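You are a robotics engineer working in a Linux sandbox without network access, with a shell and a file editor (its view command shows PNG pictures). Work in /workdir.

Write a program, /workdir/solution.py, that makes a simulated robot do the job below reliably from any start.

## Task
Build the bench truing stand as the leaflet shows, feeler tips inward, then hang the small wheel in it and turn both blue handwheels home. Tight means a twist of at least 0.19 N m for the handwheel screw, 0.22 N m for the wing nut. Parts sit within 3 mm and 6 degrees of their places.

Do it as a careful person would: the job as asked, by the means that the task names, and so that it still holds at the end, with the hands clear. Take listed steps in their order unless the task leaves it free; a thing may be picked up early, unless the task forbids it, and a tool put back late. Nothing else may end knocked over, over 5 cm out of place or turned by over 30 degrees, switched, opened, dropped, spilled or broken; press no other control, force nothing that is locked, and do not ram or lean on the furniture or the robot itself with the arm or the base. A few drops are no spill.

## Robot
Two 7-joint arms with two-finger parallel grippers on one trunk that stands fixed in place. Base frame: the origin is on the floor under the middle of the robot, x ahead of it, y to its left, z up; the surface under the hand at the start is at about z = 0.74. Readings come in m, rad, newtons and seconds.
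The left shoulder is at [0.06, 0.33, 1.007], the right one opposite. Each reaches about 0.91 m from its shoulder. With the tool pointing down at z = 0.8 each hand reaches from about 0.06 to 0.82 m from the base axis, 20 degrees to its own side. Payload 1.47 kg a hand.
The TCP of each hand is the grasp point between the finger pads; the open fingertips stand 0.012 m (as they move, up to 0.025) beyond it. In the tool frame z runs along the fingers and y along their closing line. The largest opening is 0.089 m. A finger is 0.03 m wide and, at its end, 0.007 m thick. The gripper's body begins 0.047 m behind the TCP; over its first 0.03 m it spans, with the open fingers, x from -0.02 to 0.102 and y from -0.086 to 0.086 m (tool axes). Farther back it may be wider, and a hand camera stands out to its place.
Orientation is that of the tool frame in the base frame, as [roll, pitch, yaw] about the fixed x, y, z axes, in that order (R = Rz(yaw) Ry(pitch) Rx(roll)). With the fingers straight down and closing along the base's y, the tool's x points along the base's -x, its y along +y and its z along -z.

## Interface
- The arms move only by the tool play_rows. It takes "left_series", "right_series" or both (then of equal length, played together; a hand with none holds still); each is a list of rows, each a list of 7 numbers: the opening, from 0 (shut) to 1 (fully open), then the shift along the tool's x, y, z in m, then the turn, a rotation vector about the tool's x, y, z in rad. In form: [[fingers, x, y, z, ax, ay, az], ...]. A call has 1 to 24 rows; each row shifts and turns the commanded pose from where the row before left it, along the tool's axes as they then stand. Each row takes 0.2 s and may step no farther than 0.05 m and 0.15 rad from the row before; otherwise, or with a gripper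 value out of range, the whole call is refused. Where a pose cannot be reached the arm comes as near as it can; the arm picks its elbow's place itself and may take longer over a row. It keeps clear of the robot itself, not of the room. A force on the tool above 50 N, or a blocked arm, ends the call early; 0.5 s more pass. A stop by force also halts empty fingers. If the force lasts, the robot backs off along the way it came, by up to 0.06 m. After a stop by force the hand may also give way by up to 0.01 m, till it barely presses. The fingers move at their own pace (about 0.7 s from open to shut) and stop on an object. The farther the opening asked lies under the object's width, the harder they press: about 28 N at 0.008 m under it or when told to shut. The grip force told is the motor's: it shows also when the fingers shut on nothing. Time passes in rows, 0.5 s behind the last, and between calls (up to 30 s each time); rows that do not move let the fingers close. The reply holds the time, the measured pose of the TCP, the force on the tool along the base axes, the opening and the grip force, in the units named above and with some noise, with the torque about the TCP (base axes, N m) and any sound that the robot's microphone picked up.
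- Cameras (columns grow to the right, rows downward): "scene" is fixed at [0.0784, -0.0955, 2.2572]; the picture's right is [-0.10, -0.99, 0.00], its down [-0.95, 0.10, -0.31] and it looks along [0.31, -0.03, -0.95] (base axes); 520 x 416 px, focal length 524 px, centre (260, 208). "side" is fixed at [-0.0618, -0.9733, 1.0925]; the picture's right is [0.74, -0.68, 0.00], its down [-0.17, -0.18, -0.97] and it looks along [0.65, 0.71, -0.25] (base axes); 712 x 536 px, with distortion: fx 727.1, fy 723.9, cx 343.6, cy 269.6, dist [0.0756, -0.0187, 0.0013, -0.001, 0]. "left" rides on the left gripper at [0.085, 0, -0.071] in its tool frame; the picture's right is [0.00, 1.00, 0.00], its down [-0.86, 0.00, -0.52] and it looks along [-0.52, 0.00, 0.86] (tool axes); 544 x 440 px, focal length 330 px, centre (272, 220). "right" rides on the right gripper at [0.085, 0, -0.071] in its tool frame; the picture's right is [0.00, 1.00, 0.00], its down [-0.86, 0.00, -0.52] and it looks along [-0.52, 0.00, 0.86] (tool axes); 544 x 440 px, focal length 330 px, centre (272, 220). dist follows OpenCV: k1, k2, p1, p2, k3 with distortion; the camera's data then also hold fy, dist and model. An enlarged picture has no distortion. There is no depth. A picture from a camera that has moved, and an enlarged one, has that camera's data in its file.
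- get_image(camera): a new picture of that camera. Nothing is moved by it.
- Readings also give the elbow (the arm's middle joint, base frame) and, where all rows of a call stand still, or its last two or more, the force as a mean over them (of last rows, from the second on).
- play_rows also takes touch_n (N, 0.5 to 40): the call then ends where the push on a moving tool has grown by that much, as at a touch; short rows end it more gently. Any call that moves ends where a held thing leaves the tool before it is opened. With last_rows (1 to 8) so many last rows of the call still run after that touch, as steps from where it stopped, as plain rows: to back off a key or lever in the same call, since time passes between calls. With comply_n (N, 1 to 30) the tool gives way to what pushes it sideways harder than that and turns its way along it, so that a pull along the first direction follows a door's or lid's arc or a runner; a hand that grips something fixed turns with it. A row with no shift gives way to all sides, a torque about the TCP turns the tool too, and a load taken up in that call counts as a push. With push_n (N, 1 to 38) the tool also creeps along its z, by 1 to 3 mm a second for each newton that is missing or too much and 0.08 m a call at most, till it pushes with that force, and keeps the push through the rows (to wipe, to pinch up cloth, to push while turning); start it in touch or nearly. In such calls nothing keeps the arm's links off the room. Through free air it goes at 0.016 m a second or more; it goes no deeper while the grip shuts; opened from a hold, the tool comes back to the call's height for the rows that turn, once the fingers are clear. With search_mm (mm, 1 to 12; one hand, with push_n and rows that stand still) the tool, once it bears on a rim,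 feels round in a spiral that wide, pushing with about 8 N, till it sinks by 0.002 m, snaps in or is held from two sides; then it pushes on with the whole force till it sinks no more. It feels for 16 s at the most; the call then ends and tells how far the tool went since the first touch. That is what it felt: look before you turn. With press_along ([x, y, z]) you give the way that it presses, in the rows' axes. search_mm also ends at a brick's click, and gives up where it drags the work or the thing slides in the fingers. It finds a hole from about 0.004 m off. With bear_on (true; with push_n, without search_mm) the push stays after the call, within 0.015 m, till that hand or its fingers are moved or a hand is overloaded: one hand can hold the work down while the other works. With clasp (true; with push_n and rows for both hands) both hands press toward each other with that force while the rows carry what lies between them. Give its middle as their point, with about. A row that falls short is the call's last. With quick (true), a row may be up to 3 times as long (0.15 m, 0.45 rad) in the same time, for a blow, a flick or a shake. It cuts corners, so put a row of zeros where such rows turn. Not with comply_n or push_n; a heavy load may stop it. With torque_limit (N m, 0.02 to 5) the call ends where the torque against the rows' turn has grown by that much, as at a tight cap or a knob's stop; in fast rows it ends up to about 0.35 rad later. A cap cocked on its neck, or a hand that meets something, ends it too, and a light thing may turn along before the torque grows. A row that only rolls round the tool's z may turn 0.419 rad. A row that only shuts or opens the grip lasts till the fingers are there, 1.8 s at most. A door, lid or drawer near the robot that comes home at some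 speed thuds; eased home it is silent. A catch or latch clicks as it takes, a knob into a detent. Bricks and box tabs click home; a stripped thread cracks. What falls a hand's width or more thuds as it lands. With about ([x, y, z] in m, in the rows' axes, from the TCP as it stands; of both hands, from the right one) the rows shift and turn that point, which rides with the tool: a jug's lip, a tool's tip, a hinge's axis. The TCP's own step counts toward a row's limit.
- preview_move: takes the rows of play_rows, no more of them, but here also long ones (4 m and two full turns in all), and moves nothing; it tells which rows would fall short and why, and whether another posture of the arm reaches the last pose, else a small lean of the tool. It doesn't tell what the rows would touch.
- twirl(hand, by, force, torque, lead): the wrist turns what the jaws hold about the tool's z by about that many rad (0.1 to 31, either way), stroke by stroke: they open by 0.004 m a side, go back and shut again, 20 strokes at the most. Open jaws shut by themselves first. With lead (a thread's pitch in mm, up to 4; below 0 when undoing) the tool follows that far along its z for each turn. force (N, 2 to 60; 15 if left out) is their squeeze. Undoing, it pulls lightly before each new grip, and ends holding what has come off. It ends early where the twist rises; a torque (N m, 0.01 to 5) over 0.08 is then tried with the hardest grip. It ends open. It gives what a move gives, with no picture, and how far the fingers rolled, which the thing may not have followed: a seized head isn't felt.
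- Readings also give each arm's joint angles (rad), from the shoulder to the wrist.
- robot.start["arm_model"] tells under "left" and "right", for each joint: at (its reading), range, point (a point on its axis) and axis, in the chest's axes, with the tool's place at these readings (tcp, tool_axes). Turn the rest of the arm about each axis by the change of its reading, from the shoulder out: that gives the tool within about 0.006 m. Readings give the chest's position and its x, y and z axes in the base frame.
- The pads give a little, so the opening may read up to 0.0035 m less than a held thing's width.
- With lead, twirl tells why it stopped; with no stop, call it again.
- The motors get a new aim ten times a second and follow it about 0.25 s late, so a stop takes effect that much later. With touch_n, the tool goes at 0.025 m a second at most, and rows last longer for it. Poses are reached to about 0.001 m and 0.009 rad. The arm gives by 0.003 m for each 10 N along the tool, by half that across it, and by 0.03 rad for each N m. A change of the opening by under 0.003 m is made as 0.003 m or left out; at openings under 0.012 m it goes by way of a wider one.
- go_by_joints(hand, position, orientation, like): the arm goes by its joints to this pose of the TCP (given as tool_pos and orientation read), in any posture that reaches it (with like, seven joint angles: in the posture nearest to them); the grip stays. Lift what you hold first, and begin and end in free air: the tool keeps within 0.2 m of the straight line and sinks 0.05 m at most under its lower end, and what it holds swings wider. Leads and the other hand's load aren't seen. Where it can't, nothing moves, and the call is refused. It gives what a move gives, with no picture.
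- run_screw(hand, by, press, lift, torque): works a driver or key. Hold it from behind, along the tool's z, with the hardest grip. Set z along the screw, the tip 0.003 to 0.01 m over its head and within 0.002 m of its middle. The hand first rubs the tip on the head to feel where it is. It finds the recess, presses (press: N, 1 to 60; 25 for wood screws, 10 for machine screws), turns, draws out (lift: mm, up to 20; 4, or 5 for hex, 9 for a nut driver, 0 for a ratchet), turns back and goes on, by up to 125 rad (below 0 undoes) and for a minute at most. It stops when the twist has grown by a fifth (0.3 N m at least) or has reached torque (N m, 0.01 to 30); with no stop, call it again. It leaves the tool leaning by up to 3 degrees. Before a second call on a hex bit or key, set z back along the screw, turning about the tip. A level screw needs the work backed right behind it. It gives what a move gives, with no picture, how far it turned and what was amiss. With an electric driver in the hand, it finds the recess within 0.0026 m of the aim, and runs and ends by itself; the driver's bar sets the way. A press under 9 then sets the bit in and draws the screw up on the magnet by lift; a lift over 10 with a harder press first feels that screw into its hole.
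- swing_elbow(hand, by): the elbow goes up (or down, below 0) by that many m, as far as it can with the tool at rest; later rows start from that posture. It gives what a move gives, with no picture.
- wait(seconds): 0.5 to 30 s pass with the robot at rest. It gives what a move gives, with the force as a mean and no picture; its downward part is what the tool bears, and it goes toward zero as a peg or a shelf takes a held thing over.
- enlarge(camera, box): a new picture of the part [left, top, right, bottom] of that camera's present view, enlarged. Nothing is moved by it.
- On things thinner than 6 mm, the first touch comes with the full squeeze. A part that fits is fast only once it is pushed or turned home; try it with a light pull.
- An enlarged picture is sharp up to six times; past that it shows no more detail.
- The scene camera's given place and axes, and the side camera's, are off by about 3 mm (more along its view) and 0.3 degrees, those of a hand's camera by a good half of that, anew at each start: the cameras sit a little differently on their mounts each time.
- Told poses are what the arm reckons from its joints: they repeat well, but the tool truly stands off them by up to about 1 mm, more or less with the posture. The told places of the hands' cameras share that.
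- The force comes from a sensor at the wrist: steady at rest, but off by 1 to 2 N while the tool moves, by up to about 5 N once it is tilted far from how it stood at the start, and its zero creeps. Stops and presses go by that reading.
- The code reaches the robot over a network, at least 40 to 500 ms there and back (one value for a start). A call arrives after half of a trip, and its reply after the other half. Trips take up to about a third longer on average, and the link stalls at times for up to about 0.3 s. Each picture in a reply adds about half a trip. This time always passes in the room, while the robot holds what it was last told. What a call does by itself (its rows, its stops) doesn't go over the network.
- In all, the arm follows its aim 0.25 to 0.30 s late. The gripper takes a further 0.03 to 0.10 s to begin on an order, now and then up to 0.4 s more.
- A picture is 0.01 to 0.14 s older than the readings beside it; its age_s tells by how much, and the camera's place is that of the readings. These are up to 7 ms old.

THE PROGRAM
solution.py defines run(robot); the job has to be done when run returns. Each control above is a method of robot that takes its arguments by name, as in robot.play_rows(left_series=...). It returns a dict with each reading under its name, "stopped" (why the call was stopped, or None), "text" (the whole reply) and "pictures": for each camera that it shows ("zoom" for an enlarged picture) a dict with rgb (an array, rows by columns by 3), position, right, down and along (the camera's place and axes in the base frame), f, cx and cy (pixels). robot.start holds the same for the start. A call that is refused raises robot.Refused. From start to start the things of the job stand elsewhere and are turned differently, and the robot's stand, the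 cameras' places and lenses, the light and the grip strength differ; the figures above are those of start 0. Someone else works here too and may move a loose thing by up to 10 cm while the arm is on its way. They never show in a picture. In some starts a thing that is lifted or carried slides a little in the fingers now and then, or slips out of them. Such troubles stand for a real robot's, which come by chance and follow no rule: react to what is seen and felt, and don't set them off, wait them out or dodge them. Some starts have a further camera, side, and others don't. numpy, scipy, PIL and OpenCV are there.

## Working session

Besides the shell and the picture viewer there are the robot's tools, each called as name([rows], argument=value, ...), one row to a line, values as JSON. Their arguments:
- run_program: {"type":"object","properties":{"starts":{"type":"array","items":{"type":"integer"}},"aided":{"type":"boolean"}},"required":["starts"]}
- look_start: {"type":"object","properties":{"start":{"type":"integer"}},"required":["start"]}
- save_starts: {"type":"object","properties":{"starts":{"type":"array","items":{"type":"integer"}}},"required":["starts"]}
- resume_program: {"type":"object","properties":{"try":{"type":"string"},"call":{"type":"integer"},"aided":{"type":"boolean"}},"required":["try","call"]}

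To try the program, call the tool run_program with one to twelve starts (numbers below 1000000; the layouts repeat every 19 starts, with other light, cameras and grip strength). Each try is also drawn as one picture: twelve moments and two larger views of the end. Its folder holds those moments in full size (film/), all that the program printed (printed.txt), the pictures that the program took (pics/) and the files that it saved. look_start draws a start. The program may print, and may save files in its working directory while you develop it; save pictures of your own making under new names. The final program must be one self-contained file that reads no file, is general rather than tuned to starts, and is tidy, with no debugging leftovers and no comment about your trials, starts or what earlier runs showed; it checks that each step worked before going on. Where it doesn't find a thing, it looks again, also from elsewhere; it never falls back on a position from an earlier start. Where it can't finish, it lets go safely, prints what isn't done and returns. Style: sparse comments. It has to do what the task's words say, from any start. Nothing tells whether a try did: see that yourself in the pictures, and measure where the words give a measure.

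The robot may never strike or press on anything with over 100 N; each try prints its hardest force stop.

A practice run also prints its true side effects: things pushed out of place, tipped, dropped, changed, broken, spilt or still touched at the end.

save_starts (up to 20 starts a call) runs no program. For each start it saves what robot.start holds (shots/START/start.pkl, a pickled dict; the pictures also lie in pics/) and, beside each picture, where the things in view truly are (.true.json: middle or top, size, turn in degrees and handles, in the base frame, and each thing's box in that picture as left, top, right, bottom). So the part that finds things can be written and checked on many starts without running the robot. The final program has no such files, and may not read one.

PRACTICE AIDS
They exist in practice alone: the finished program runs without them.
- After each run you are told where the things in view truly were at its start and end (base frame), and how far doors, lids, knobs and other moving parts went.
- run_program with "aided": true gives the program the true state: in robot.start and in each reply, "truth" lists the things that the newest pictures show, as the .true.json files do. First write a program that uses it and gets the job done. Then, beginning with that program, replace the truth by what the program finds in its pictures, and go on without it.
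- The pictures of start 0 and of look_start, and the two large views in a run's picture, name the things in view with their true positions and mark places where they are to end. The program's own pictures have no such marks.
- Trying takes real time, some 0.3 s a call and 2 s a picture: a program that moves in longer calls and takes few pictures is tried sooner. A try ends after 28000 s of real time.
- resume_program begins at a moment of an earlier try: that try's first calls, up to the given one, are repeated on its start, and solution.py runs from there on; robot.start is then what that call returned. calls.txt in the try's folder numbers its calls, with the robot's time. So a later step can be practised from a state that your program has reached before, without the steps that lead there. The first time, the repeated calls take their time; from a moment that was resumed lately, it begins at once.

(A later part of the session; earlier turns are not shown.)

```bash
cd /workdir && cat src/c_hand.py src/c_parts.py
```

```text
# ---------------------------------------------------------------- the hand

WIDEST = 88.8
MOUNT = frame((85, 0, -71), (-0.518, 0, 0.8553), Y)
FINGER = Shape([box(-14.6, 14.6, 0, 2.24, -46, -3.5, 'black'),
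                box(-14.6, 14.6, 0, 2.24, -3.5, -1.6, 'black', upper=oblong(-12.7, 12.7, 0, 2.24)),
                box(-15.26, 15.26, 2.24, 8.47, -47, -2.3, 'black', upper=oblong(-15.26, 15.26, 2.24, 6.88)),
                box(-15.26, 15.26, 2.24, 6.88, -2.3, 0, 'black', upper=oblong(-13, 13, 2.24, 6.88)),
                box(-7.1, 7.1, 2.24, 14.15, -47, -11.4, 'black'),
                box(-17, 17, -1, 30, -80, -46, 'black', drawn=False)], 2.0)
FINGER_ROOM = Shape([box(-17, 17, -1, 9.5, -50, 1, 'black'), box(-9, 9, 0, 16, -50, -9, 'black'),
                     box(-18, 18, -1, 50, -85, -46, 'black')], 50)


def tip(gap):
    """How far the fingertips stand beyond the TCP."""
    return np.sqrt(55 ** 2 - (gap / 2 - 8.935) ** 2) - 30.04


def fingers(gap, shape=FINGER):
    return [(shape, turn(Z, a) @ shift(0, gap / 2, tip(gap))) for a in (0, PI)]


def hand_hull(gap):
    """Boxes round the hand; the first four are the fingers, the others carry a margin."""
    t, a, knuckle = tip(gap), gap / 2, 54 + 0.45 * gap - 0.0009 * gap ** 2
    pair = [block(-15.3, 15.3, a, a + 7.5, t - 47, t), block(-7, 7, a, a + 14, t - 47, t - 11)]
    return np.array([*pair, *(turn(Z, PI) @ pair),
                     block(-16, 16, -a - 25, a + 25, -60, t - 47), block(-12, 12, -knuckle, knuckle, -90, t - 55),
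                     block(-27, 27, -52, 52, -120, -45), block(-38, 38, -48, 48, -180, -100),
                     block(-57, 0, -18, 18, -118, -78), block(-41, 41, -41, 41, -292, -180),
                     MOUNT @ block(-15, 15, -15, 15, -27, 3), block(30, 88, -8, 8, -127, -84)])
# ---------------------------------------------------------------- the parts

class Kind:
    """A sort of thing: its shape, how it can lie, which turns leave it alike, and how it can be held."""

    def __init__(self, name, pieces, step, ups=(Z,), stored=None, parks=(), twins=(np.eye(4),), grips=(), centre=None,
                 hull=None, lift=30.0, sway=0.0, hangs=False, thread=None, phases=(np.eye(4),)):
        self.name, self.shape, self.twins = name, Shape(pieces, step), np.array(twins)
        self.stored, self.lift, self.sway, self.round = stored, lift, sway, len(twins) > 2
        self.turns, self.thread, self.phases = self.twins[:2] if hangs else self.twins, thread, phases
        self.hull = np.array([p.hull for p in self.shape.solids] if hull is None else hull)
        self.centre = self.shape.middle if centre is None else np.array(centre, float)
        self.rests, self.parks = [self.resting(up) for up in ups], [self.resting(up) for up in parks]
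        if stored:
            self.rests.insert(0, moved(self.resting(stored[0]), stored[1] * Z))
        self.grips = [g for g in grips if room(g.pose @ hand_hull(g.width + g.slack), self.hull).min() > 0 or self.round]

    def nearest(self, T, U):
        """That twin of the pose T which is turned most like U."""
        twins = T @ self.twins
        T = twins[np.argmax(np.sum(twins[:, :3, :3] * U[:3, :3], (1, 2)))]
        return frame(T[:3, 3], T[:3, 2], U[:3, 0]) if self.round else T

    def plain(self, T):
        """The pose, without the roll of a thing that lies on its side and is free to roll."""
        if self.round and abs(T[2, 2]) < 0.97:
            return frame(T[:3, 3], T[:3, 2], Z)
        return frame(T[:3, 3], T[:3, 2], T[:3, 0] * (1, 1, 0)) if self.sway and abs(T[2, 1]) > 0.7 else T

    def alike(self, T, U, off, twist):
        core = pose(self.shape.core)
        return np.all(np.less(apart(self.nearest(T, U) @ core, U @ core), (off, twist)))

    def resting(self, up):
        """Its pose on the plane z = 0, with that direction of its own upward."""
        T = inv(frame(self.shape.core, up, X if abs(unit(up)[0]) < 0.7 else Z))
        return moved(T, -apply(T, self.shape.corners)[:, 2].min() * Z)


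class Grip:
    """The tool's pose in the frame of a thing. Only one that `mounts` it suits its place on the stand."""

    def __init__(self, at, width, depth, cost, mounts, slack):
        self.pose, self.width, self.depth, self.cost, self.mounts, self.slack = at, width, depth, cost, mounts, slack


# The twist to aim for, the strokes in steps of ten degrees, and how far the open hand draws back between strokes.
Thread = namedtuple('Thread', 'lead travel twist strokes clear')


def grips(point, closing, down, width, depth, pitches=(0,), leans=(0,), cost=0.0, mounts=True, slack=14.0, edge=None):
    """Grips whose fingertips reach `depth` past the point.

    With `edge`, the point lies that far off the pads' middle, and it is their lowest corner that reaches so deep.
    """
    out = []
    for pitch, lean, y in itertools.product(rad(pitches), rad(leans), (closing, -closing)):
        z = apply(turn(closing, pitch), down)
        at = frame(point, z, np.cross(y, z)) @ turn(X, lean)
        aside, reach = 0.0, depth
        if edge is not None:
            aside = -edge * (np.sign(np.dot(at[:3, 0], down)) if pitch else np.dot(y, closing))
            reach = (depth - (15.3 - edge) * abs(np.sin(pitch))) / np.cos(pitch)
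        out.append(Grip(at @ shift(aside, 0, reach - tip(width)), width, depth, cost + 4 * abs(lean), mounts, slack))
    return out


def tilted(a, b, degrees):
    return a * np.cos(rad(degrees)) + b * np.sin(rad(degrees))


def spins(n):
    return [turn(Z, 2 * PI * k / n) for k in range(n)]


STUDS = ((-150, 60), (150, 60), (0, -80))
PLATE, FOOT = 26.0, 32.0

BASE = Kind('base', [
    box(-180, 180, 30, 90, 20, 25.3, 'green'), box(-25, 25, -100, 30, 20, 25.3, 'green'),
    box(-50, 50, -15, 15, 20, 25.3, 'green'), box(-189.5, 189.5, -109.5, 109.5, 0, 20, 'wood'),
    *(rod(4, 25.3, 44.5, 'steel', x, y, 10) for x, y in STUDS),
    *(rod(4, 25.3, 36.5, 'any', x, y, 10) for x, y in ((-105, 60), (105, 60), (0, -40)))], 8)

LEAN = shift(0, 0, 1) @ turn(Y, rad(31))
LEAFLET = Kind('leaflet', [box(0, 2, -210, 210, 0, 308, 'paper', T=LEAN)], 15,
               hull=[LEAN @ block(-3, 5, -212, 212, 0, 311), LEAN @ block(0, 90, -140, 140, 0, 311),
                     block(60, 190, -140, 140, 0, 100), block(0, 190, -212, 212, 0, 4)])

CUPS, PEGS = [(-82.5, y) for y in (-28, 28)], [(x, y) for x in (-25, 30, 85) for y in (-28, 28)]
TRAY = Kind('tray', [
    box(-110, 110, -57.5, 57.5, 0, 10, 'wood'), *(rod(11, 10, 28, 'wood', x, y, 8, drawn=False) for x, y in CUPS),
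    *(rod(3.5, 10, 21, 'wood', x, y, 6, drawn=False) for x, y in PEGS)], 8)

CRADLE = Kind('cradle', [box(-30, 62, -30, 30, 0, 4, 'wood'), box(10, 57, -21, 21, 4, 36, 'wood')], 8)

CHOCK = Kind('chock', [box(-51, 51, -76, 76, 0, 10, 'wood'), box(-27, 27, -70, 70, 10, 43, 'wood')], 8)

UPRIGHT = Kind('upright', [
    box(-88, 22, -20, 20, 0, 5.7, 'green'), box(-73.6, -68.5, -12.9, 12.9, 5.7, 137.5, 'green'),
    prism(circle(14.4, 6, 0, 150), -80, -62.4, 'green', ALONG_X), box(-103, -97.2, -17.8, 17.8, 118, 145.4, 'green'),
    box(-102.9, -73.6, -12.7, 12.7, 112, 118, 'green'),
    *(box(-103, -97.2, s * 4.6, s * 17.8, 145.4, 151.8, 'green') for s in (1, -1)),
    *(box(-103, -97.2, s * 4.6, s * 17.8, 151.8, 165.7, 'green', upper=oblong(-99.3, -97.1, s * 14, s * 18))
      for s in (1, -1)),
    *(mark(circle(4.55, 12, x), 5.7, 'green') for x in (0, -45)),
    mark(circle(7.1, 16, 0, 150), -62.4, 'green', ALONG_X)], 4,
    ups=(Z, Y, -Y, tilted(X, Z, 7), tilted(-X, -Z, 27)), parks=(Z,), centre=(-62, 0, 75),
    grips=grips((-82.7, 0, 145), X, -Z, 40.6, 17, (0, -15, 15, -30, 30, -45, 45, -60, 60))
    + grips((-71, 0, 85), Y, -Z, 25.8, 10, (-110, -90, -70, -55, 55, 70, 90, 110), cost=1, mounts=False))

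BAR = Kind('gauge bar', [
    box(-13.9, 13.9, -16, 68, 0, 5.2, 'black'), box(-45.9, 45.9, 68, 91.6, 0, 5.2, 'black'),
    *(box(x - 9.6, x + 9.6, 70.4, 89.6, 5.2, 21.3, 'black') for x in (-35, 35)),
    *(mark(circle(7.6, 4, x, 80, PI / 4), 21.3, 'black') for x in (-35, 35)),
    *(mark(circle(4.65, 12, 0, y), 5.2, 'black') for y in (0, 40))], 3,
    ups=(Z, tilted(-Z, Y, 10)), parks=(Z,), centre=(0, 58, 5),
    grips=grips((0, 22, 5), X, -Z, 28, 4.2) + grips((0, 50, 5), X, -Z, 28, 4.2, cost=2)
    + sum((grips((x, 80, 17), X, -Z, 20, 4, (0, -15, 15, -25, 25), cost=4) for x in (-35, 35)), []))

WASHER = Kind('washer', [rod(11.9, 0, 2, 'steel', n=28), mark(circle(5, 16), 2, 'steel')], 2, stored=(Z, 18),
              twins=spins(24),
              grips=grips((0, 0, 1), Y, -Z, 24, 4, slack=12)
              + grips((0, 0, 1), Y, -Z, 24, 5.5, (10, 20), cost=0.5, slack=12, edge=7)
              + grips((0, 0, 1), Y, -Z, 24, 0.4, cost=4, slack=8))

WING = np.array([(7, 2.5), (12, 4.2), (19.8, 14.1), (18.9, 20.7), (13.1, 21.65), (6.1, 11)])
NUT = Kind('wing nut', [
    rod(7.8, 0, 11, 'brass'), mark(circle(4.7, 12), 0, 'brass', facing=-1), mark(circle(4.7, 12), 11, 'brass'),
    *(prism(WING * (s, 1), -1.57, 1.57, 'brass', ALONG_Y) for s in (1, -1))], 1.5,
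    ups=(Y, tilted(Y, X, 15), tilted(Y, -X, 15), Z, tilted(Y, -Z, 32), -Z), parks=(Z, Y),
    hull=[block(-7.8, 7.8, -7.8, 7.8, 0, 11), *(spins(2) @ turn(Y, rad(38)) @ block(-3, 7, -1.6, 1.6, 6.3, 28))],
    twins=spins(2), centre=(0, 0, 8), sway=0.42, thread=Thread(1.25, 10.8, 0.33, (18,), 11),
    grips=grips((0, 0, 17), Y, -Z, 3.1, 3.5, slack=11)
    + grips((0, 0, 21), X, -Y, 39.6, 6.9, mounts=False, slack=11)
    + grips((0, 0, 21), X, -Y, 39.4, 6.9, leans=(-5, 5, -10, 10, -15, 15), cost=0.5, mounts=False, slack=11)
    + grips((0, 0, 17.4), X, -Y, 39.6, 6.9, (0, -10, 10, -20, 20, -30, 30), cost=1, mounts=False, slack=8, edge=9)
    + grips((0, 0, 10.8), Z, -Y, 21.6, 6.9, leans=(0, -7, 7, -15, 15), cost=1, mounts=False, slack=9)
    + grips((0, 0, 5.5), Z, -Y, 11, -3, leans=(0, -10, 10), cost=5, mounts=False, slack=8)
    + sum((grips((s * 3.9, 0, 11.9), tilted(s * X, Z, 38), -Y, 34.4, 6.9, (0, -10, 10, -20, 20, -30, 30), cost=2,
                 mounts=False, slack=9, edge=6) for s in (1, -1)), []))

FEELER = Kind('feeler', [
    box(-4.8, 4.8, -4.8, 4.8, 0, 69.6, 'red'), rod(3, 4.8, 14, 'steel', 0, 61, 10, T=ALONG_X),
    rod(3, 14, 18.5, 'steel', 0, 61, 10, T=ALONG_X, taper=0.3)], 2.5,
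    ups=(Z, Y, -Y, X, tilted(-X, Z, 12)), parks=(Z,), centre=(0, 0, 35), lift=35.0,
    grips=[g for g in grips((0, 0, 60), Y, -Z, 10, 10, (0, -15, 15, -30, 30, -45, 45))
           if angle((g.pose @ MOUNT)[:3, 3] - 60 * Z, Z) > 0.4]
    + grips((0, 0, 40), X, -Z, 10, 4, (-90, 90), cost=1, mounts=False))

LOBES = circle(1, 42) * (26.4 + 1.58 * np.cos(np.arange(42) * PI / 3))[:, None]
SCREW = Kind('handwheel', [
    prism(LOBES, -7, 7, 'blue', smooth=True), rod(8.9, 7, 9.2, 'blue', n=12), rod(6.6, 9.2, 47.5, 'any', n=16),
    rod(6.33, 47.5, 62, 'any', n=16), mark(circle(20, 24), -7, 'blue', facing=-1)], 3,
    ups=(tilted(X, -Z, 20), Z), stored=(X, 5.7), twins=spins(14), centre=(0, 0, 18),
    thread=Thread(1.75, 5.2, 0.3, (30, 26, 22, 18, 13, 9), 0), phases=spins(49)[:7],
    grips=grips((0, 0, 0), Y, Z, 54, 8, (0, -25, 25, -35, 35, -50, 50, -70, 70, -90, 90)))

WHEEL = Kind('wheel', [
    *hoop(101.8, 107, 12.7, 'black'), *hoop(98.7, 102.5, 7.8, 'black'), rod(11, -26, 26, 'any', n=12),
    *(rod(14.5, z, z + 8.6, 'any', n=12) for z in (26, -34.6)), rod(7.5, -45.3, 45.3, 'any', n=8),
    rod(3.8, -57.7, 57.7, 'any', n=8)], 8,
    ups=(tilted(Z, X, 24),), stored=(X, 10.5), twins=[a @ b for a in spins(18) for b in (np.eye(4), turn(X, PI))],
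    hull=[*(T @ block(-104, 104, -28, 28, -13, 13) for T in spins(12)[:6]), block(-21, 21, -21, 21, -35, 35),
          block(-8, 8, -8, 8, -58, 58)], lift=50.0, hangs=True,
    grips=grips((102, 0, 0), Z, -X, 25.4, 13, (0, -20, 20, -40, 40)))

KIT = {BASE: 1, LEAFLET: 1, TRAY: 1, UPRIGHT: 2, BAR: 1, WASHER: 3, NUT: 3, FEELER: 2, WHEEL: 1, SCREW: 2}
HOLDERS = {SCREW: CRADLE, WHEEL: CHOCK}


class Site:
    """A place on the base. The thing goes in against `axis` and first meets its mate `entry` before its seat.

    The camera watches `span` round the thing's point `focus`.
    """

    def __init__(self, kind, seat, entry, focus, span, axis=Z):
        self.kind, self.seat, self.entry, self.focus, self.span, self.axis = kind, seat, entry, focus, span, axis
        self.thing, self.done = None, False


def sites():
    sides = level(-150, 60, PLATE, PI), level(150, 60, PLATE, 0)
    return [*(Site(UPRIGHT, T, 18.5, (-25, 0, -10), 65) for T in sides),
            Site(BAR, shift(0, -80, PLATE), 18.5, (0, 30, -10), 70),
            *(Site(WASHER, shift(x, y, FOOT + 5), 7.5, (0, 0, -10), 40) for x, y in STUDS),
            *(Site(NUT, shift(x, y, 44.5), 0, (0, 0, -5), 40) for x, y in STUDS),
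            *(Site(FEELER, level(x, 0, FOOT, yaw), 16, (0, 0, 15), 55) for x, yaw in ((-35, 0), (35, PI))),
            Site(WHEEL, frame((0, 60, PLATE + 150), X, Z), 22, (0, 0, 0), 95),
            *(Site(SCREW, T @ frame((-28.3, 0, 150), -X, Z), 28, (0, 0, 50), 55, T[:3, 0]) for T in sides)]
```

```bash
cd /workdir && cat src/d_vision.py src/d_wfit.py src/e_chain.py
```

```text
# ---------------------------------------------------------------- pictures

class View:
    """A picture from a hand's camera."""

    def __init__(self, picture, side, mount, white, gap):
        self.side, self.tool, self.mount, self.gap = side, camera_of(picture) @ inv(MOUNT), mount, gap
        self.f, self.centre = float(picture['f']), np.array([picture['cx'], picture['cy']], float)
        self.image = cv2.GaussianBlur(np.asarray(picture['rgb'], np.float32), (0, 0), 0.6) / np.float32(white)
        self.size = np.array(self.image.shape[1::-1])
        self.maps = {}

    @property
    def pose(self):
        return self.tool @ self.mount

    @property
    def blocks(self):
        return [(shape, self.tool @ at) for shape, at in fingers(self.gap, FINGER_ROOM)]

    @property
    def eye(self):
        return self.pose[:3, 3]

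    def project(self, P):
        Q = (np.asarray(P, float) - self.eye) @ self.pose[:3, :3]
        return self.centre + self.f * Q[..., :2] / np.maximum(Q[..., 2:], 1.0)

    def scale(self, p):
        return self.f / max(np.dot(p - self.eye, self.pose[:3, 2]), 20.0)

    def on_plane(self, uv, z):
        uv = np.asarray(uv, float)
        ray = np.concatenate([(uv - self.centre) / self.f, np.ones(uv.shape[:-1] + (1,))], -1) @ self.pose[:3, :3].T
        return self.eye + ray * (z - self.eye[2]) / np.minimum(ray[..., 2:], -1e-3)

    def inside(self, uv, margin=0):
        return np.all((uv >= margin) & (uv <= self.size - margin), axis=-1)

    def shows(self, p, margin=0):
        return np.dot(p - self.eye, self.pose[:3, 2]) > 40 and self.inside(self.project(p), margin * self.scale(p))

    def likeness(self, colour):
        if colour not in self.maps:
            self.maps[colour] = colour_map(self.image, colour)
        return self.maps[colour]


def camera_of(picture):
    axes = np.column_stack([picture['right'], picture['down'], picture['along']])
    return pose(1000 * np.asarray(picture['position']), Rotation.from_matrix(axes).as_matrix())


def sample(image, uv):
    uv = (uv - 0.5).astype(np.float32)
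    return cv2.remap(image, uv[..., 0], uv[..., 1], cv2.INTER_LINEAR, borderMode=cv2.BORDER_REPLICATE)


def ramp(x, a, b):
    return np.clip((x - a) / (b - a), 0, 1)


def colour_map(image, colour):
    """How much each pixel looks like that material, from 0 to 1; the bench's grey is about 128."""
    r, g, b = np.log(np.moveaxis(image, 2, 0) + 6)
    if colour == 'green':
        return ramp(g - r, 0.06, 0.18) * ramp(g - b, -0.05, 0.05)
    if colour == 'red':
        return ramp((r - g) - np.abs(g - b), 0.2, 0.5)
    if colour == 'blue':
        return ramp(b - r, 0.25, 0.45) * ramp(b - g, 0.0, 0.1)
    if colour == 'brass':
        return ramp((g - b) - (r - g), 0.3, 0.55) * ramp(r - g, 0.0, 0.1)
    if colour == 'wood':
        return ramp(r - b, 0.2, 0.4) * ramp(r - g, 0.6, 0.45) * ramp(r - g, 0.05, 0.12)
    if colour == 'black':
        return ramp(np.maximum(np.maximum(r, g), b), 4.65, 4.25) * ramp(np.abs(r - b), 0.6, 0.35)
    if colour == 'paper':
        return ramp(g, 4.95, 5.2) * ramp(r - b, 0.4, 0.25)
    if colour == 'steel':
        return ramp(np.abs(r - b), 0.4, 0.2) * ramp(g - r, 0.18, 0.06) * ramp(g, 3.9, 4.3)
    return np.ones_like(g)


def share_of(colour, view, points):
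    uv = view.project(points)
    return float(np.mean(sample(view.likeness(colour), uv[None]) * view.inside(uv)))


def white_of(pictures):
    """The colour of the grey bench in these pictures, over 128."""
    pixels = np.vstack([cv2.blur(np.asarray(p['rgb'], np.float32), (5, 5))[::4, ::4].reshape(-1, 3) for p in pictures])
    r, g, b = np.log(pixels.T + 1)
    grey = (pixels.max(1) > 55) & (pixels.max(1) < 235) & (np.abs(g - (r + b) / 2) < 0.07) & (b - r < 0.35)
    if grey.sum() < 200:
        return np.ones(3)
    grey &= r - b <= np.percentile((r - b)[grey], 45)
    return np.median(pixels[grey], 0) / 128


def visible_edges(shape, T, view, others):
    """The numbers of the edge points in view, and for each 0 on a crease, 1 before the thing itself, 2 on its outline."""
    eye = apply(inv(T), view.eye)
    ray = eye - shape.points
    ray /= np.linalg.norm(ray, axis=1)[:, None]
    f1, f2 = np.sum(ray * shape.n1, 1), np.sum(ray * shape.n2, 1)
    outline = f1 * f2 < 0
    crease = (np.minimum(f1, f2) > 0.1) & ~shape.smooth
    i = np.flatnonzero(outline | crease)
    i = i[view.inside(view.project(apply(T, shape.points[i])), 3)]
    out = shape.n1[i] + shape.n2[i]
    lifted = shape.points[i] + 0.5 * ray[i] + 0.15 * out / np.linalg.norm(out, axis=1)[:, None]
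    shown = ~shape.hides(eye, lifted)
    i, lifted = i[shown], lifted[shown]
    for other, at in others:
        shown = ~other.hides(apply(inv(at), view.eye), apply(inv(at) @ T, lifted))
        i, lifted = i[shown], lifted[shown]
    behind = lifted - 2 * shape.radius * ray[i]
    return i, outline[i] * (2 - shape.hides(eye, behind + (lifted - shape.points[i])))


def match_edges(shape, T, view, i, outline, reach):
    """Looks across each edge for its picture: gives points, normals, offsets in pixels, strengths."""
    P = apply(T, shape.points[i])
    uv = view.project(P)
    along = view.project(P + 0.1 * shape.tangents[i] @ T[:3, :3].T) - uv
    stretch = np.linalg.norm(along, axis=1) + 1e-9
    along /= stretch[:, None]
    normal = along[:, ::-1] * (1, -1)
    outward = view.project(P + 0.1 * (shape.n1[i] + shape.n2[i]) @ T[:3, :3].T) - uv
    normal *= np.where(np.sum(normal * outward, 1) < 0, -1, 1)[:, None]
    scale = view.scale(P.mean(0))
    sigma = max(reach * scale, 1.0)
    pitch = max(0.5, sigma / 6)
    k = int(2.2 * sigma / pitch) + 6
    steps = np.arange(-k, k + 1) * pitch
    line = uv[:, None] + steps[None, :, None] * normal[:, None]
    profile = sum(sample(view.image, line + s * along[:, None]) for s in (-1.5, 0, 1.5)) / 3
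    w = max(1, int(round(1 / pitch)))
    change = np.zeros(profile.shape[:2], np.float32)
    a, b = profile[:, 2 * w:], profile[:, :-2 * w]
    change[:, w:-w] = np.linalg.norm(a - b, axis=2) / (np.linalg.norm(a + b, axis=2) / 2 + 60)
    own = np.empty_like(change)
    for colour in set(shape.colours[i]):
        rows = shape.colours[i] == colour
        own[rows] = sample(view.likeness(colour), line[rows])
    far = max(1, int(round(2 / pitch)))
    within, without = np.roll(own, far, 1), np.roll(own, -far, 1)
    plain = (outline == 2) & ~np.isin(shape.colours[i], ('any', 'steel'))
    fits = np.where(outline[:, None], (0.15 + 0.85 * within) * (1 - 0.6 * without * plain[:, None]),
                    0.05 + 0.35 * np.maximum(within, without))
    fits[outline == 1] *= 0.7
    strength = change ** 2 / (change ** 2 + 0.05 ** 2) * fits * view.inside(line, 1)
    peak = (change >= np.roll(change, 1, 1)) & (change > np.roll(change, -1, 1))
    peak[:, :far + 1] = peak[:, -far - 1:] = False
    best = np.argmax(peak * strength * np.sqrt(change) * np.exp(-0.5 * (steps / sigma) ** 2), 1)
    best = np.clip(best, 1, len(steps) - 2)
    rows = np.arange(len(i))
    lo, mid, hi = change[rows, best - 1], change[rows, best], change[rows, best + 1]
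    offset = steps[best] + pitch * np.clip(0.5 * (lo - hi) / np.minimum(lo - 2 * mid + hi, -1e-6), -1, 1)
    weight = shape.weights[i] * np.minimum(1, stretch / (0.1 * scale))
    return P, normal, offset, (peak * strength)[rows, best], weight

def pulls(shape, T, view, seen, reach):
    """Edge points, how their misses change as they move, the misses, their trust, and the outline found and due."""
    i, outline = seen
    P, normal, miss, strength, weight = match_edges(shape, T, view, i, outline, reach)
    scale = view.scale(P.mean(0))
    Q = (P - view.eye) @ view.pose[:3, :3]
    slope = view.f / Q[:, 2:] * np.c_[normal, -np.sum(normal * Q[:, :2], 1) / Q[:, 2]] @ view.pose[:3, :3].T
    sure = strength * weight / (1 + (miss / max(0.6 * reach * scale, 0.6)) ** 2) ** 2 / max(1, 0.24 * scale) ** 2
    due = weight * (outline == 2)
    return P, slope, miss, sure, np.array([np.sum((strength * due)[np.abs(miss) < max(1.2, 0.6 * scale)]), due.sum()])


def levers(P, slope, axes):
    return np.c_[slope @ axes[:3, :3], np.cross(P - axes[:3, 3], slope) @ axes[:3, :3]]


def nudge(step):
    return pose(step[:3]) @ turn(step[3:])


def fit(parts, T, views, spread, others=(), reaches=(3, 2, 1.3, 0.9, 0.6), axes=None):
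    """Moves the parts, as one body at T, till their edges lie on those of the pictures.

    `spread` tells how far it may plausibly shift along and turn about the axes of the pose `axes`.
    Gives the pose and the share of its outline that the pictures bear out.
    """
    axes = pose(apply(T @ parts[0][1], parts[0][0].middle)) if axes is None else axes
    trust, gone, seen = 1 / np.square(spread), np.zeros(6), {}
    for number, reach in enumerate(reaches):
        H, b, outline = np.diag(trust), -trust * gone, np.array([0.0, 8.0])
        for (v, view), (k, (shape, offset)) in itertools.product(enumerate(views), enumerate(parts)):
            if number % 3 == 0:
                rest = [(s, T @ at) for s, at in parts[:k] + parts[k + 1:]]
                seen[v, k] = visible_edges(shape, T @ offset, view, [*others, *rest, *view.blocks])
            if len(seen[v, k][0]) > 3:
                P, slope, miss, sure, share = pulls(shape, T @ offset, view, seen[v, k], reach)
                J = levers(P, slope, axes)
                H, b, outline = H + J.T @ (J * sure[:, None]), b + J.T @ (sure * miss), outline + share
        step = np.linalg.solve(H, b)
        T = axes @ nudge(step) @ inv(axes) @ T
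        axes, gone = moved(axes, axes[:3, :3] @ step[:3]), gone + step
    return T, outline[0] / outline[1]


def adjust(things, views, mounts):
    """Fits the cameras' seats on the hands, the level things' places and each view's stance to all pictures at once."""
    sides, seats = list(mounts), dict(mounts)
    spread = [(1.7, 1.7, 2.5, 0.005, 0.005, 0.006)] * len(sides) + [(9, 9, 0.1, 0.002, 0.002, 0.1)] * len(things)
    trust = 1 / np.square(spread + [(0.5, 0.5, 0.5, 0.001, 0.001, 0.001)] * len(views))
    gone = np.zeros(trust.shape)
    for reach in (5, 3.5, 2.5, 1.5, 1, 0.8, 0.8):
        H, b = np.diag(trust.ravel()), -(trust * gone).ravel()
        placed = [(t.kind.shape, t.pose) for t in things]
        for v, view in enumerate(views, len(spread)):
            for k, (shape, T) in enumerate(placed + [(s, view.tool @ at) for s, at in fingers(view.gap)]):
                loose = k < len(placed)
                seen = visible_edges(shape, T, view, placed[:k] + placed[k + 1:] + view.blocks if loose else ())
                if len(seen[0]) > 3 and shape.colour != 'paper':
                    P, slope, miss, sure, _ = pulls(shape, T, view, seen, reach if loose else reach / 2.5)
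                    J = np.zeros((len(P), *trust.shape))
                    J[:, sides.index(view.side)] = -levers(P, slope, view.pose)
                    if loose:
                        J[:, len(sides) + k] = levers(P, slope, pose(things[k].middle))
                        J[:, v] = -levers(P, slope, view.tool)
                    J, sure = J.reshape(len(P), -1), sure * (1 if loose else 0.2)
                    H, b = H + J.T @ (J * sure[:, None]), b + J.T @ (sure * miss)
        gone += (steps := np.linalg.solve(H, b).reshape(-1, 6))
        seats = {side: seats[side] @ nudge(step) for side, step in zip(sides, steps)}
        for thing, step in zip(things, steps[len(sides):]):
            thing.pose = pose(thing.middle) @ nudge(step) @ pose(-thing.middle) @ thing.pose
        for view, step in zip(views, steps[len(spread):]):
            view.tool, view.mount = view.tool @ nudge(step), seats[view.side]
    return seats


def fit_kind(kind, guesses, views, spread, others, reaches, axes=None):
    """The best fit from any of the guesses; the first of them is preferred."""
    fits = [fit([(kind.shape, np.eye(4))], T, views, spread, others, reaches, axes) for T in guesses]
    return max(fits, key=lambda c: c[1] + 0.1 * (c is fits[0]))


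def in_phase(kind, T, views, others):
    """The pose T, turned so that the lobes of a round thing lie as in the pictures."""
    if len(kind.phases) == 1:
        return T
    return max((fit_kind(kind, [T @ spin], views, (3, 3, 3, 0.03, 0.03, 0.03), others, (3, 2, 1.2)) + (T @ spin,)
                for spin in kind.phases), key=lambda c: c[1])[2]


def silhouette(shape, T, project, size, colour=None):
    """2 where the thing has that colour, 1 over the rest of it."""
    mask = np.zeros(size[::-1], np.uint8)
    corners = np.clip(16 * (project(apply(T, shape.corners)) - 0.5), -1e5, 1e5).astype(np.int32)
    outlines = np.split(corners, np.cumsum([len(piece.corners) for piece in shape.solids]))
    for value, k in sorted((1 + (piece.colour == colour), k) for k, piece in enumerate(shape.solids)):
        cv2.fillConvexPoly(mask, cv2.convexHull(outlines[k]), value, shift=4)
    return mask


def open_part(view, others, colour):
    """1 where the picture shows neither the fingers nor a known thing that could pass for this colour."""
    mask = np.zeros(view.image.shape[:2], np.uint8)
    for shape, T in [*view.blocks, *((s, T) for s, T in others if {colour, 'paper'} & set(s.colours))]:
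        mask |= silhouette(shape, T, view.project, view.size)
    return np.float32(1 - cv2.dilate(mask, np.ones((3, 3), np.uint8)))


def blobs(kind, view, free, z):
    """Patches of this kind's colour: their size against the thing's, and their place if they lie at height z."""
    mask = (view.likeness(kind.shape.colour) * free > 0.5).astype(np.uint8)
    _, _, stats, middles = cv2.connectedComponentsWithStats(cv2.morphologyEx(mask, cv2.MORPH_CLOSE, np.ones((3, 3))))
    places = view.on_plane(middles[1:] + 0.5, z)
    shares = [area / (view.scale(p) * kind.shape.radius) ** 2 for area, p in zip(stats[1:, 4], places)]
    return [(share, p) for p, share in zip(places, shares) if 0.04 < share < 5]


def sweep(kind, view, free, seed, rests, span, yaws=None, keep=2):
    """Tries each rest at each yaw within `span` of the seed, on a level plane laid into the picture."""
    shape = kind.shape
    cell = float(np.clip(shape.radius / 22, 0.7, 5))
    height = seed[2] + apply(rests[0], shape.core)[2]
    margin, reach = int(1.5 * shape.radius / cell) + 4, int(span / cell) + 1
    grid = seed[:2] + cell * np.stack(np.meshgrid(*[np.arange(-margin - reach, margin + reach + 1)] * 2), 2)
    uv = view.project(np.dstack([grid, np.full(grid.shape[:2], height)]))
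    blur = max(0.4 * cell * view.scale(seed), 0.3)
    flat = np.log(sample(cv2.GaussianBlur(view.image, (0, 0), blur), uv) + 25)
    slope = cv2.Sobel(flat, cv2.CV_32F, 1, 0) + 1j * cv2.Sobel(flat, cv2.CV_32F, 0, 1)
    grain = np.sum(slope ** 2, 2) / (np.sum(np.abs(slope) ** 2, 2) + 0.15)
    like = sample(cv2.GaussianBlur(view.likeness(shape.colour), (0, 0), blur), uv)
    size, side = [fft.next_fast_len(len(grid), True)] * 2, 2 * margin + 1
    field = fft.rfft2(np.float32([grain.real, grain.imag, like - 0.3] * (view.inside(uv, 2) * sample(free, uv))), size)

    def project(Q):
        return (view.on_plane(view.project(Q), height)[:, :2] - seed[:2]) / cell + margin + 0.5

    found, step = [], 4.5 * cell / shape.radius
    for number, rest in enumerate(rests):
        period = 2 * PI / np.sum(kind.twins[:, :3, :3] @ rest[2, :3] @ rest[2, :3] > 0.9999)
        for yaw in np.arange(0, period, step) if yaws is None else yaws:
            T = level(*seed, yaw) @ rest
            whole = silhouette(shape, T, project, (side, side), shape.colour).astype(np.float32)
            mask, soft = np.maximum(whole - 1, 0), cv2.GaussianBlur(np.sqrt(whole), (0, 0), 1.0)
            rim = cv2.Sobel(soft, cv2.CV_32F, 1, 0) + 1j * cv2.Sobel(soft, cv2.CV_32F, 0, 1)
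            rim = rim ** 2 / (np.abs(rim) + 1e-3) / (np.abs(rim).sum() + 1)
            halo = cv2.dilate(mask, np.ones((7, 7))) - mask
            fill = mask / (mask.sum() + 1) - 0.7 * halo / (halo.sum() + 1)
            template = fft.rfft2(np.float32([rim.real, rim.imag, fill]), size)
            response = fft.irfft2(np.sum(field * template.conj(), 0), size)[:2 * reach + 1, :2 * reach + 1].copy()
            for _ in range(keep if span > 2 * shape.radius else 1):
                _, score, _, at = cv2.minMaxLoc(response)
                found.append((score - 0.01 * number, moved(T, cell * np.r_[np.array(at) - reach, 0])))
                cv2.circle(response, at, int(shape.radius / cell), -1, -1)
    best = []
    for score, T in sorted(found, key=lambda c: -c[0]):
        if len(best) < keep and not any(kind.alike(T, U, 0.5 * shape.radius, 0.5) for _, U in best):
            best.append((score, T))
    if yaws is None:
        for k, (_, T) in enumerate(best):
            p = np.r_[apply(T, shape.core)[:2], seed[2]]
            best[k] = sweep(kind, view, free, p, [moved(T, -p)], 6 * cell, step * np.linspace(-0.9, 0.9, 7), 1)[0]
    return best
# ---------------------------------------------------------------- kinematics

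class Chain:
    """One arm's kinematics, for many poses at once."""

    def __init__(self, model, chest):
        self.at, self.limits = np.array(model['at']), np.array(model['range'])
        self.axes = np.array(model['axis']) @ chest[:3, :3].T
        self.points = apply(chest, 1000 * np.array(model['point']))
        self.tool = chest @ pose(1000 * np.array(model['tcp']), np.array(model['tool_axes']).T)
        self.shoulder = self.points[1]
        self.points[6] += self.axes[6] * np.dot(self.points[5] - self.points[6], self.axes[6])
        K = np.cross(np.eye(3), self.axes[:, None])
        self.skew = K, K @ K

    def forward(self, Q):
        T, axes, points = np.tile(np.eye(4), (len(Q), 1, 1)), [], []
        R, p = T[:, :3, :3], T[:, :3, 3]
        for j, a in enumerate((Q - self.at).T[..., None, None]):
            axes.append(R @ self.axes[j])
            points.append(R @ self.points[j] + p)
            R = R @ (np.eye(3) + np.sin(a) * self.skew[0][j] + (1 - np.cos(a)) * self.skew[1][j])
            p = points[-1] - R @ self.points[j]
        T[:, :3, :3], T[:, :3, 3] = R, p
        return T @ self.tool, np.stack(axes, 1), np.stack(points, 1)

    def solve(self, tools):
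        """Joints with the elbow up, the strain of that posture (infinite out of reach), and the joints' places."""
        p, z = tools[:, :3, 3], tools[:, :3, 2]
        out = p - 247 * z - self.shoulder
        spread = np.hypot(out[:, 0], out[:, 1])
        far = np.clip(np.hypot(spread - 70, out[:, 2]), 150, 640)
        Q, todo = np.zeros((len(p), 7)), np.arange(len(p))
        Q[:, 0] = np.arctan2(out[:, 1], out[:, 0]) * self.axes[0, 2]
        Q[:, 1] = np.arctan2(spread - 70, out[:, 2]) - np.arccos((far ** 2 - 34400) / (596 * far)) - 0.18
        Q[:, 3] = 3.54 - np.arccos((212000 - far ** 2) / 209200)
        Q[:, 5] = PI - Q[:, 1] - Q[:, 3]
        stiffness = np.diag([1, 1, 8, 1, 1, 1]) * 0.002
        for _ in range(20):
            T, axes, points = self.forward(Q[todo])
            error = np.c_[(p[todo] - T[:, :3, 3]) / 300, z[todo] - T[:, :3, 2]]
            J = np.concatenate([np.cross(axes, T[:, None, :3, 3] - points) / 300,
                                np.cross(axes, T[:, None, :3, 2])], 2)[:, :6]
            step = np.linalg.solve(J @ J.transpose(0, 2, 1) + stiffness, J @ error[..., None])[..., 0]
            Q[todo, :6] += step / np.maximum(1, np.abs(step).max(1, keepdims=True) / 0.4)
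            Q[:, 3] = np.maximum(Q[:, 3], 0.5)
            todo = todo[np.abs(error).max(1) > 0.001]
            if not len(todo):
                break
        T, axes, points = self.forward(Q)
        x0, x1 = T[:, :3, 0], tools[:, :3, 0]
        Q[:, 6] = np.arctan2(np.sum(np.cross(x0, x1) * axes[:, 6], 1), np.sum(x0 * x1, 1))
        spare = np.minimum(Q - self.limits[:, 0], self.limits[:, 1] - Q)
        spare[:, 3] = np.minimum(spare[:, 3], Q[:, 3] - 0.5)
        spare = spare[:, :6].min(1)
        strain = (ramp(spare, 0.5, 0.1) + 2 * ramp(np.abs(Q[:, 0]), 1.3, 2) + 2 * ramp(np.abs(Q[:, 2]), 0.1, 0.5)
                  + 2 * ramp(np.abs(Q[:, 4]), 1.5, 2.3) + 1.5 * ramp(Q[:, 5], 0.45, 0))
        strain[spare < 0.1] = strain[todo] = np.inf
        return Q, strain, points

    def track(self, q, path):
        """The joints along the path if each step moves them as little as it can, as far as that works."""
        Q = []
        for goal in path:
            for _ in range(4):
                T, axes, points = (a[0] for a in self.forward(q[None]))
                error = np.r_[(goal - T)[:3, 3] / 300, rotvec(goal[:3, :3] @ T[:3, :3].T)]
                J = np.c_[np.cross(axes, T[:3, 3] - points) / 300, axes]
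                for _ in range(2):
                    step = J @ np.linalg.solve(J.T @ J + 2e-4 * np.eye(6), error)
                    J[np.where(step < 0, q <= self.limits[:, 0], q >= self.limits[:, 1])] = 0
                    if J.any(1).all():
                        break
                q = np.clip(q + step / max(1, norm(step) / 0.3), *self.limits.T)
                if norm(step) < 0.2 and norm(error) < 0.2:
                    break
            else:
                break
            Q.append(q)
        return np.reshape(Q, (-1, 7))


def glide(A, B, shares, laps=0):
    """Poses on the straight way from A to B; the roll about the tool's z takes so many extra laps."""
    tip = np.cross(A[:3, 2], B[:3, 2])
    tip = unit(tip) * angle(A[:3, 2], B[:3, 2])
    roll = rotvec((turn(tip) @ A)[:3, :3].T @ B[:3, :3])[2] + 2 * PI * laps
    s = np.asarray(shares, float)[:, None]
    T = np.tile(np.eye(4), (len(s), 1, 1))
    T[:, :3, :3] = (Rotation.from_rotvec(s * tip) * Rotation.from_matrix(A[:3, :3])
                    * Rotation.from_rotvec(s * roll * Z)).as_matrix()
    T[:, :3, 3] = A[:3, 3] + s * (B[:3, 3] - A[:3, 3])
    return T
```

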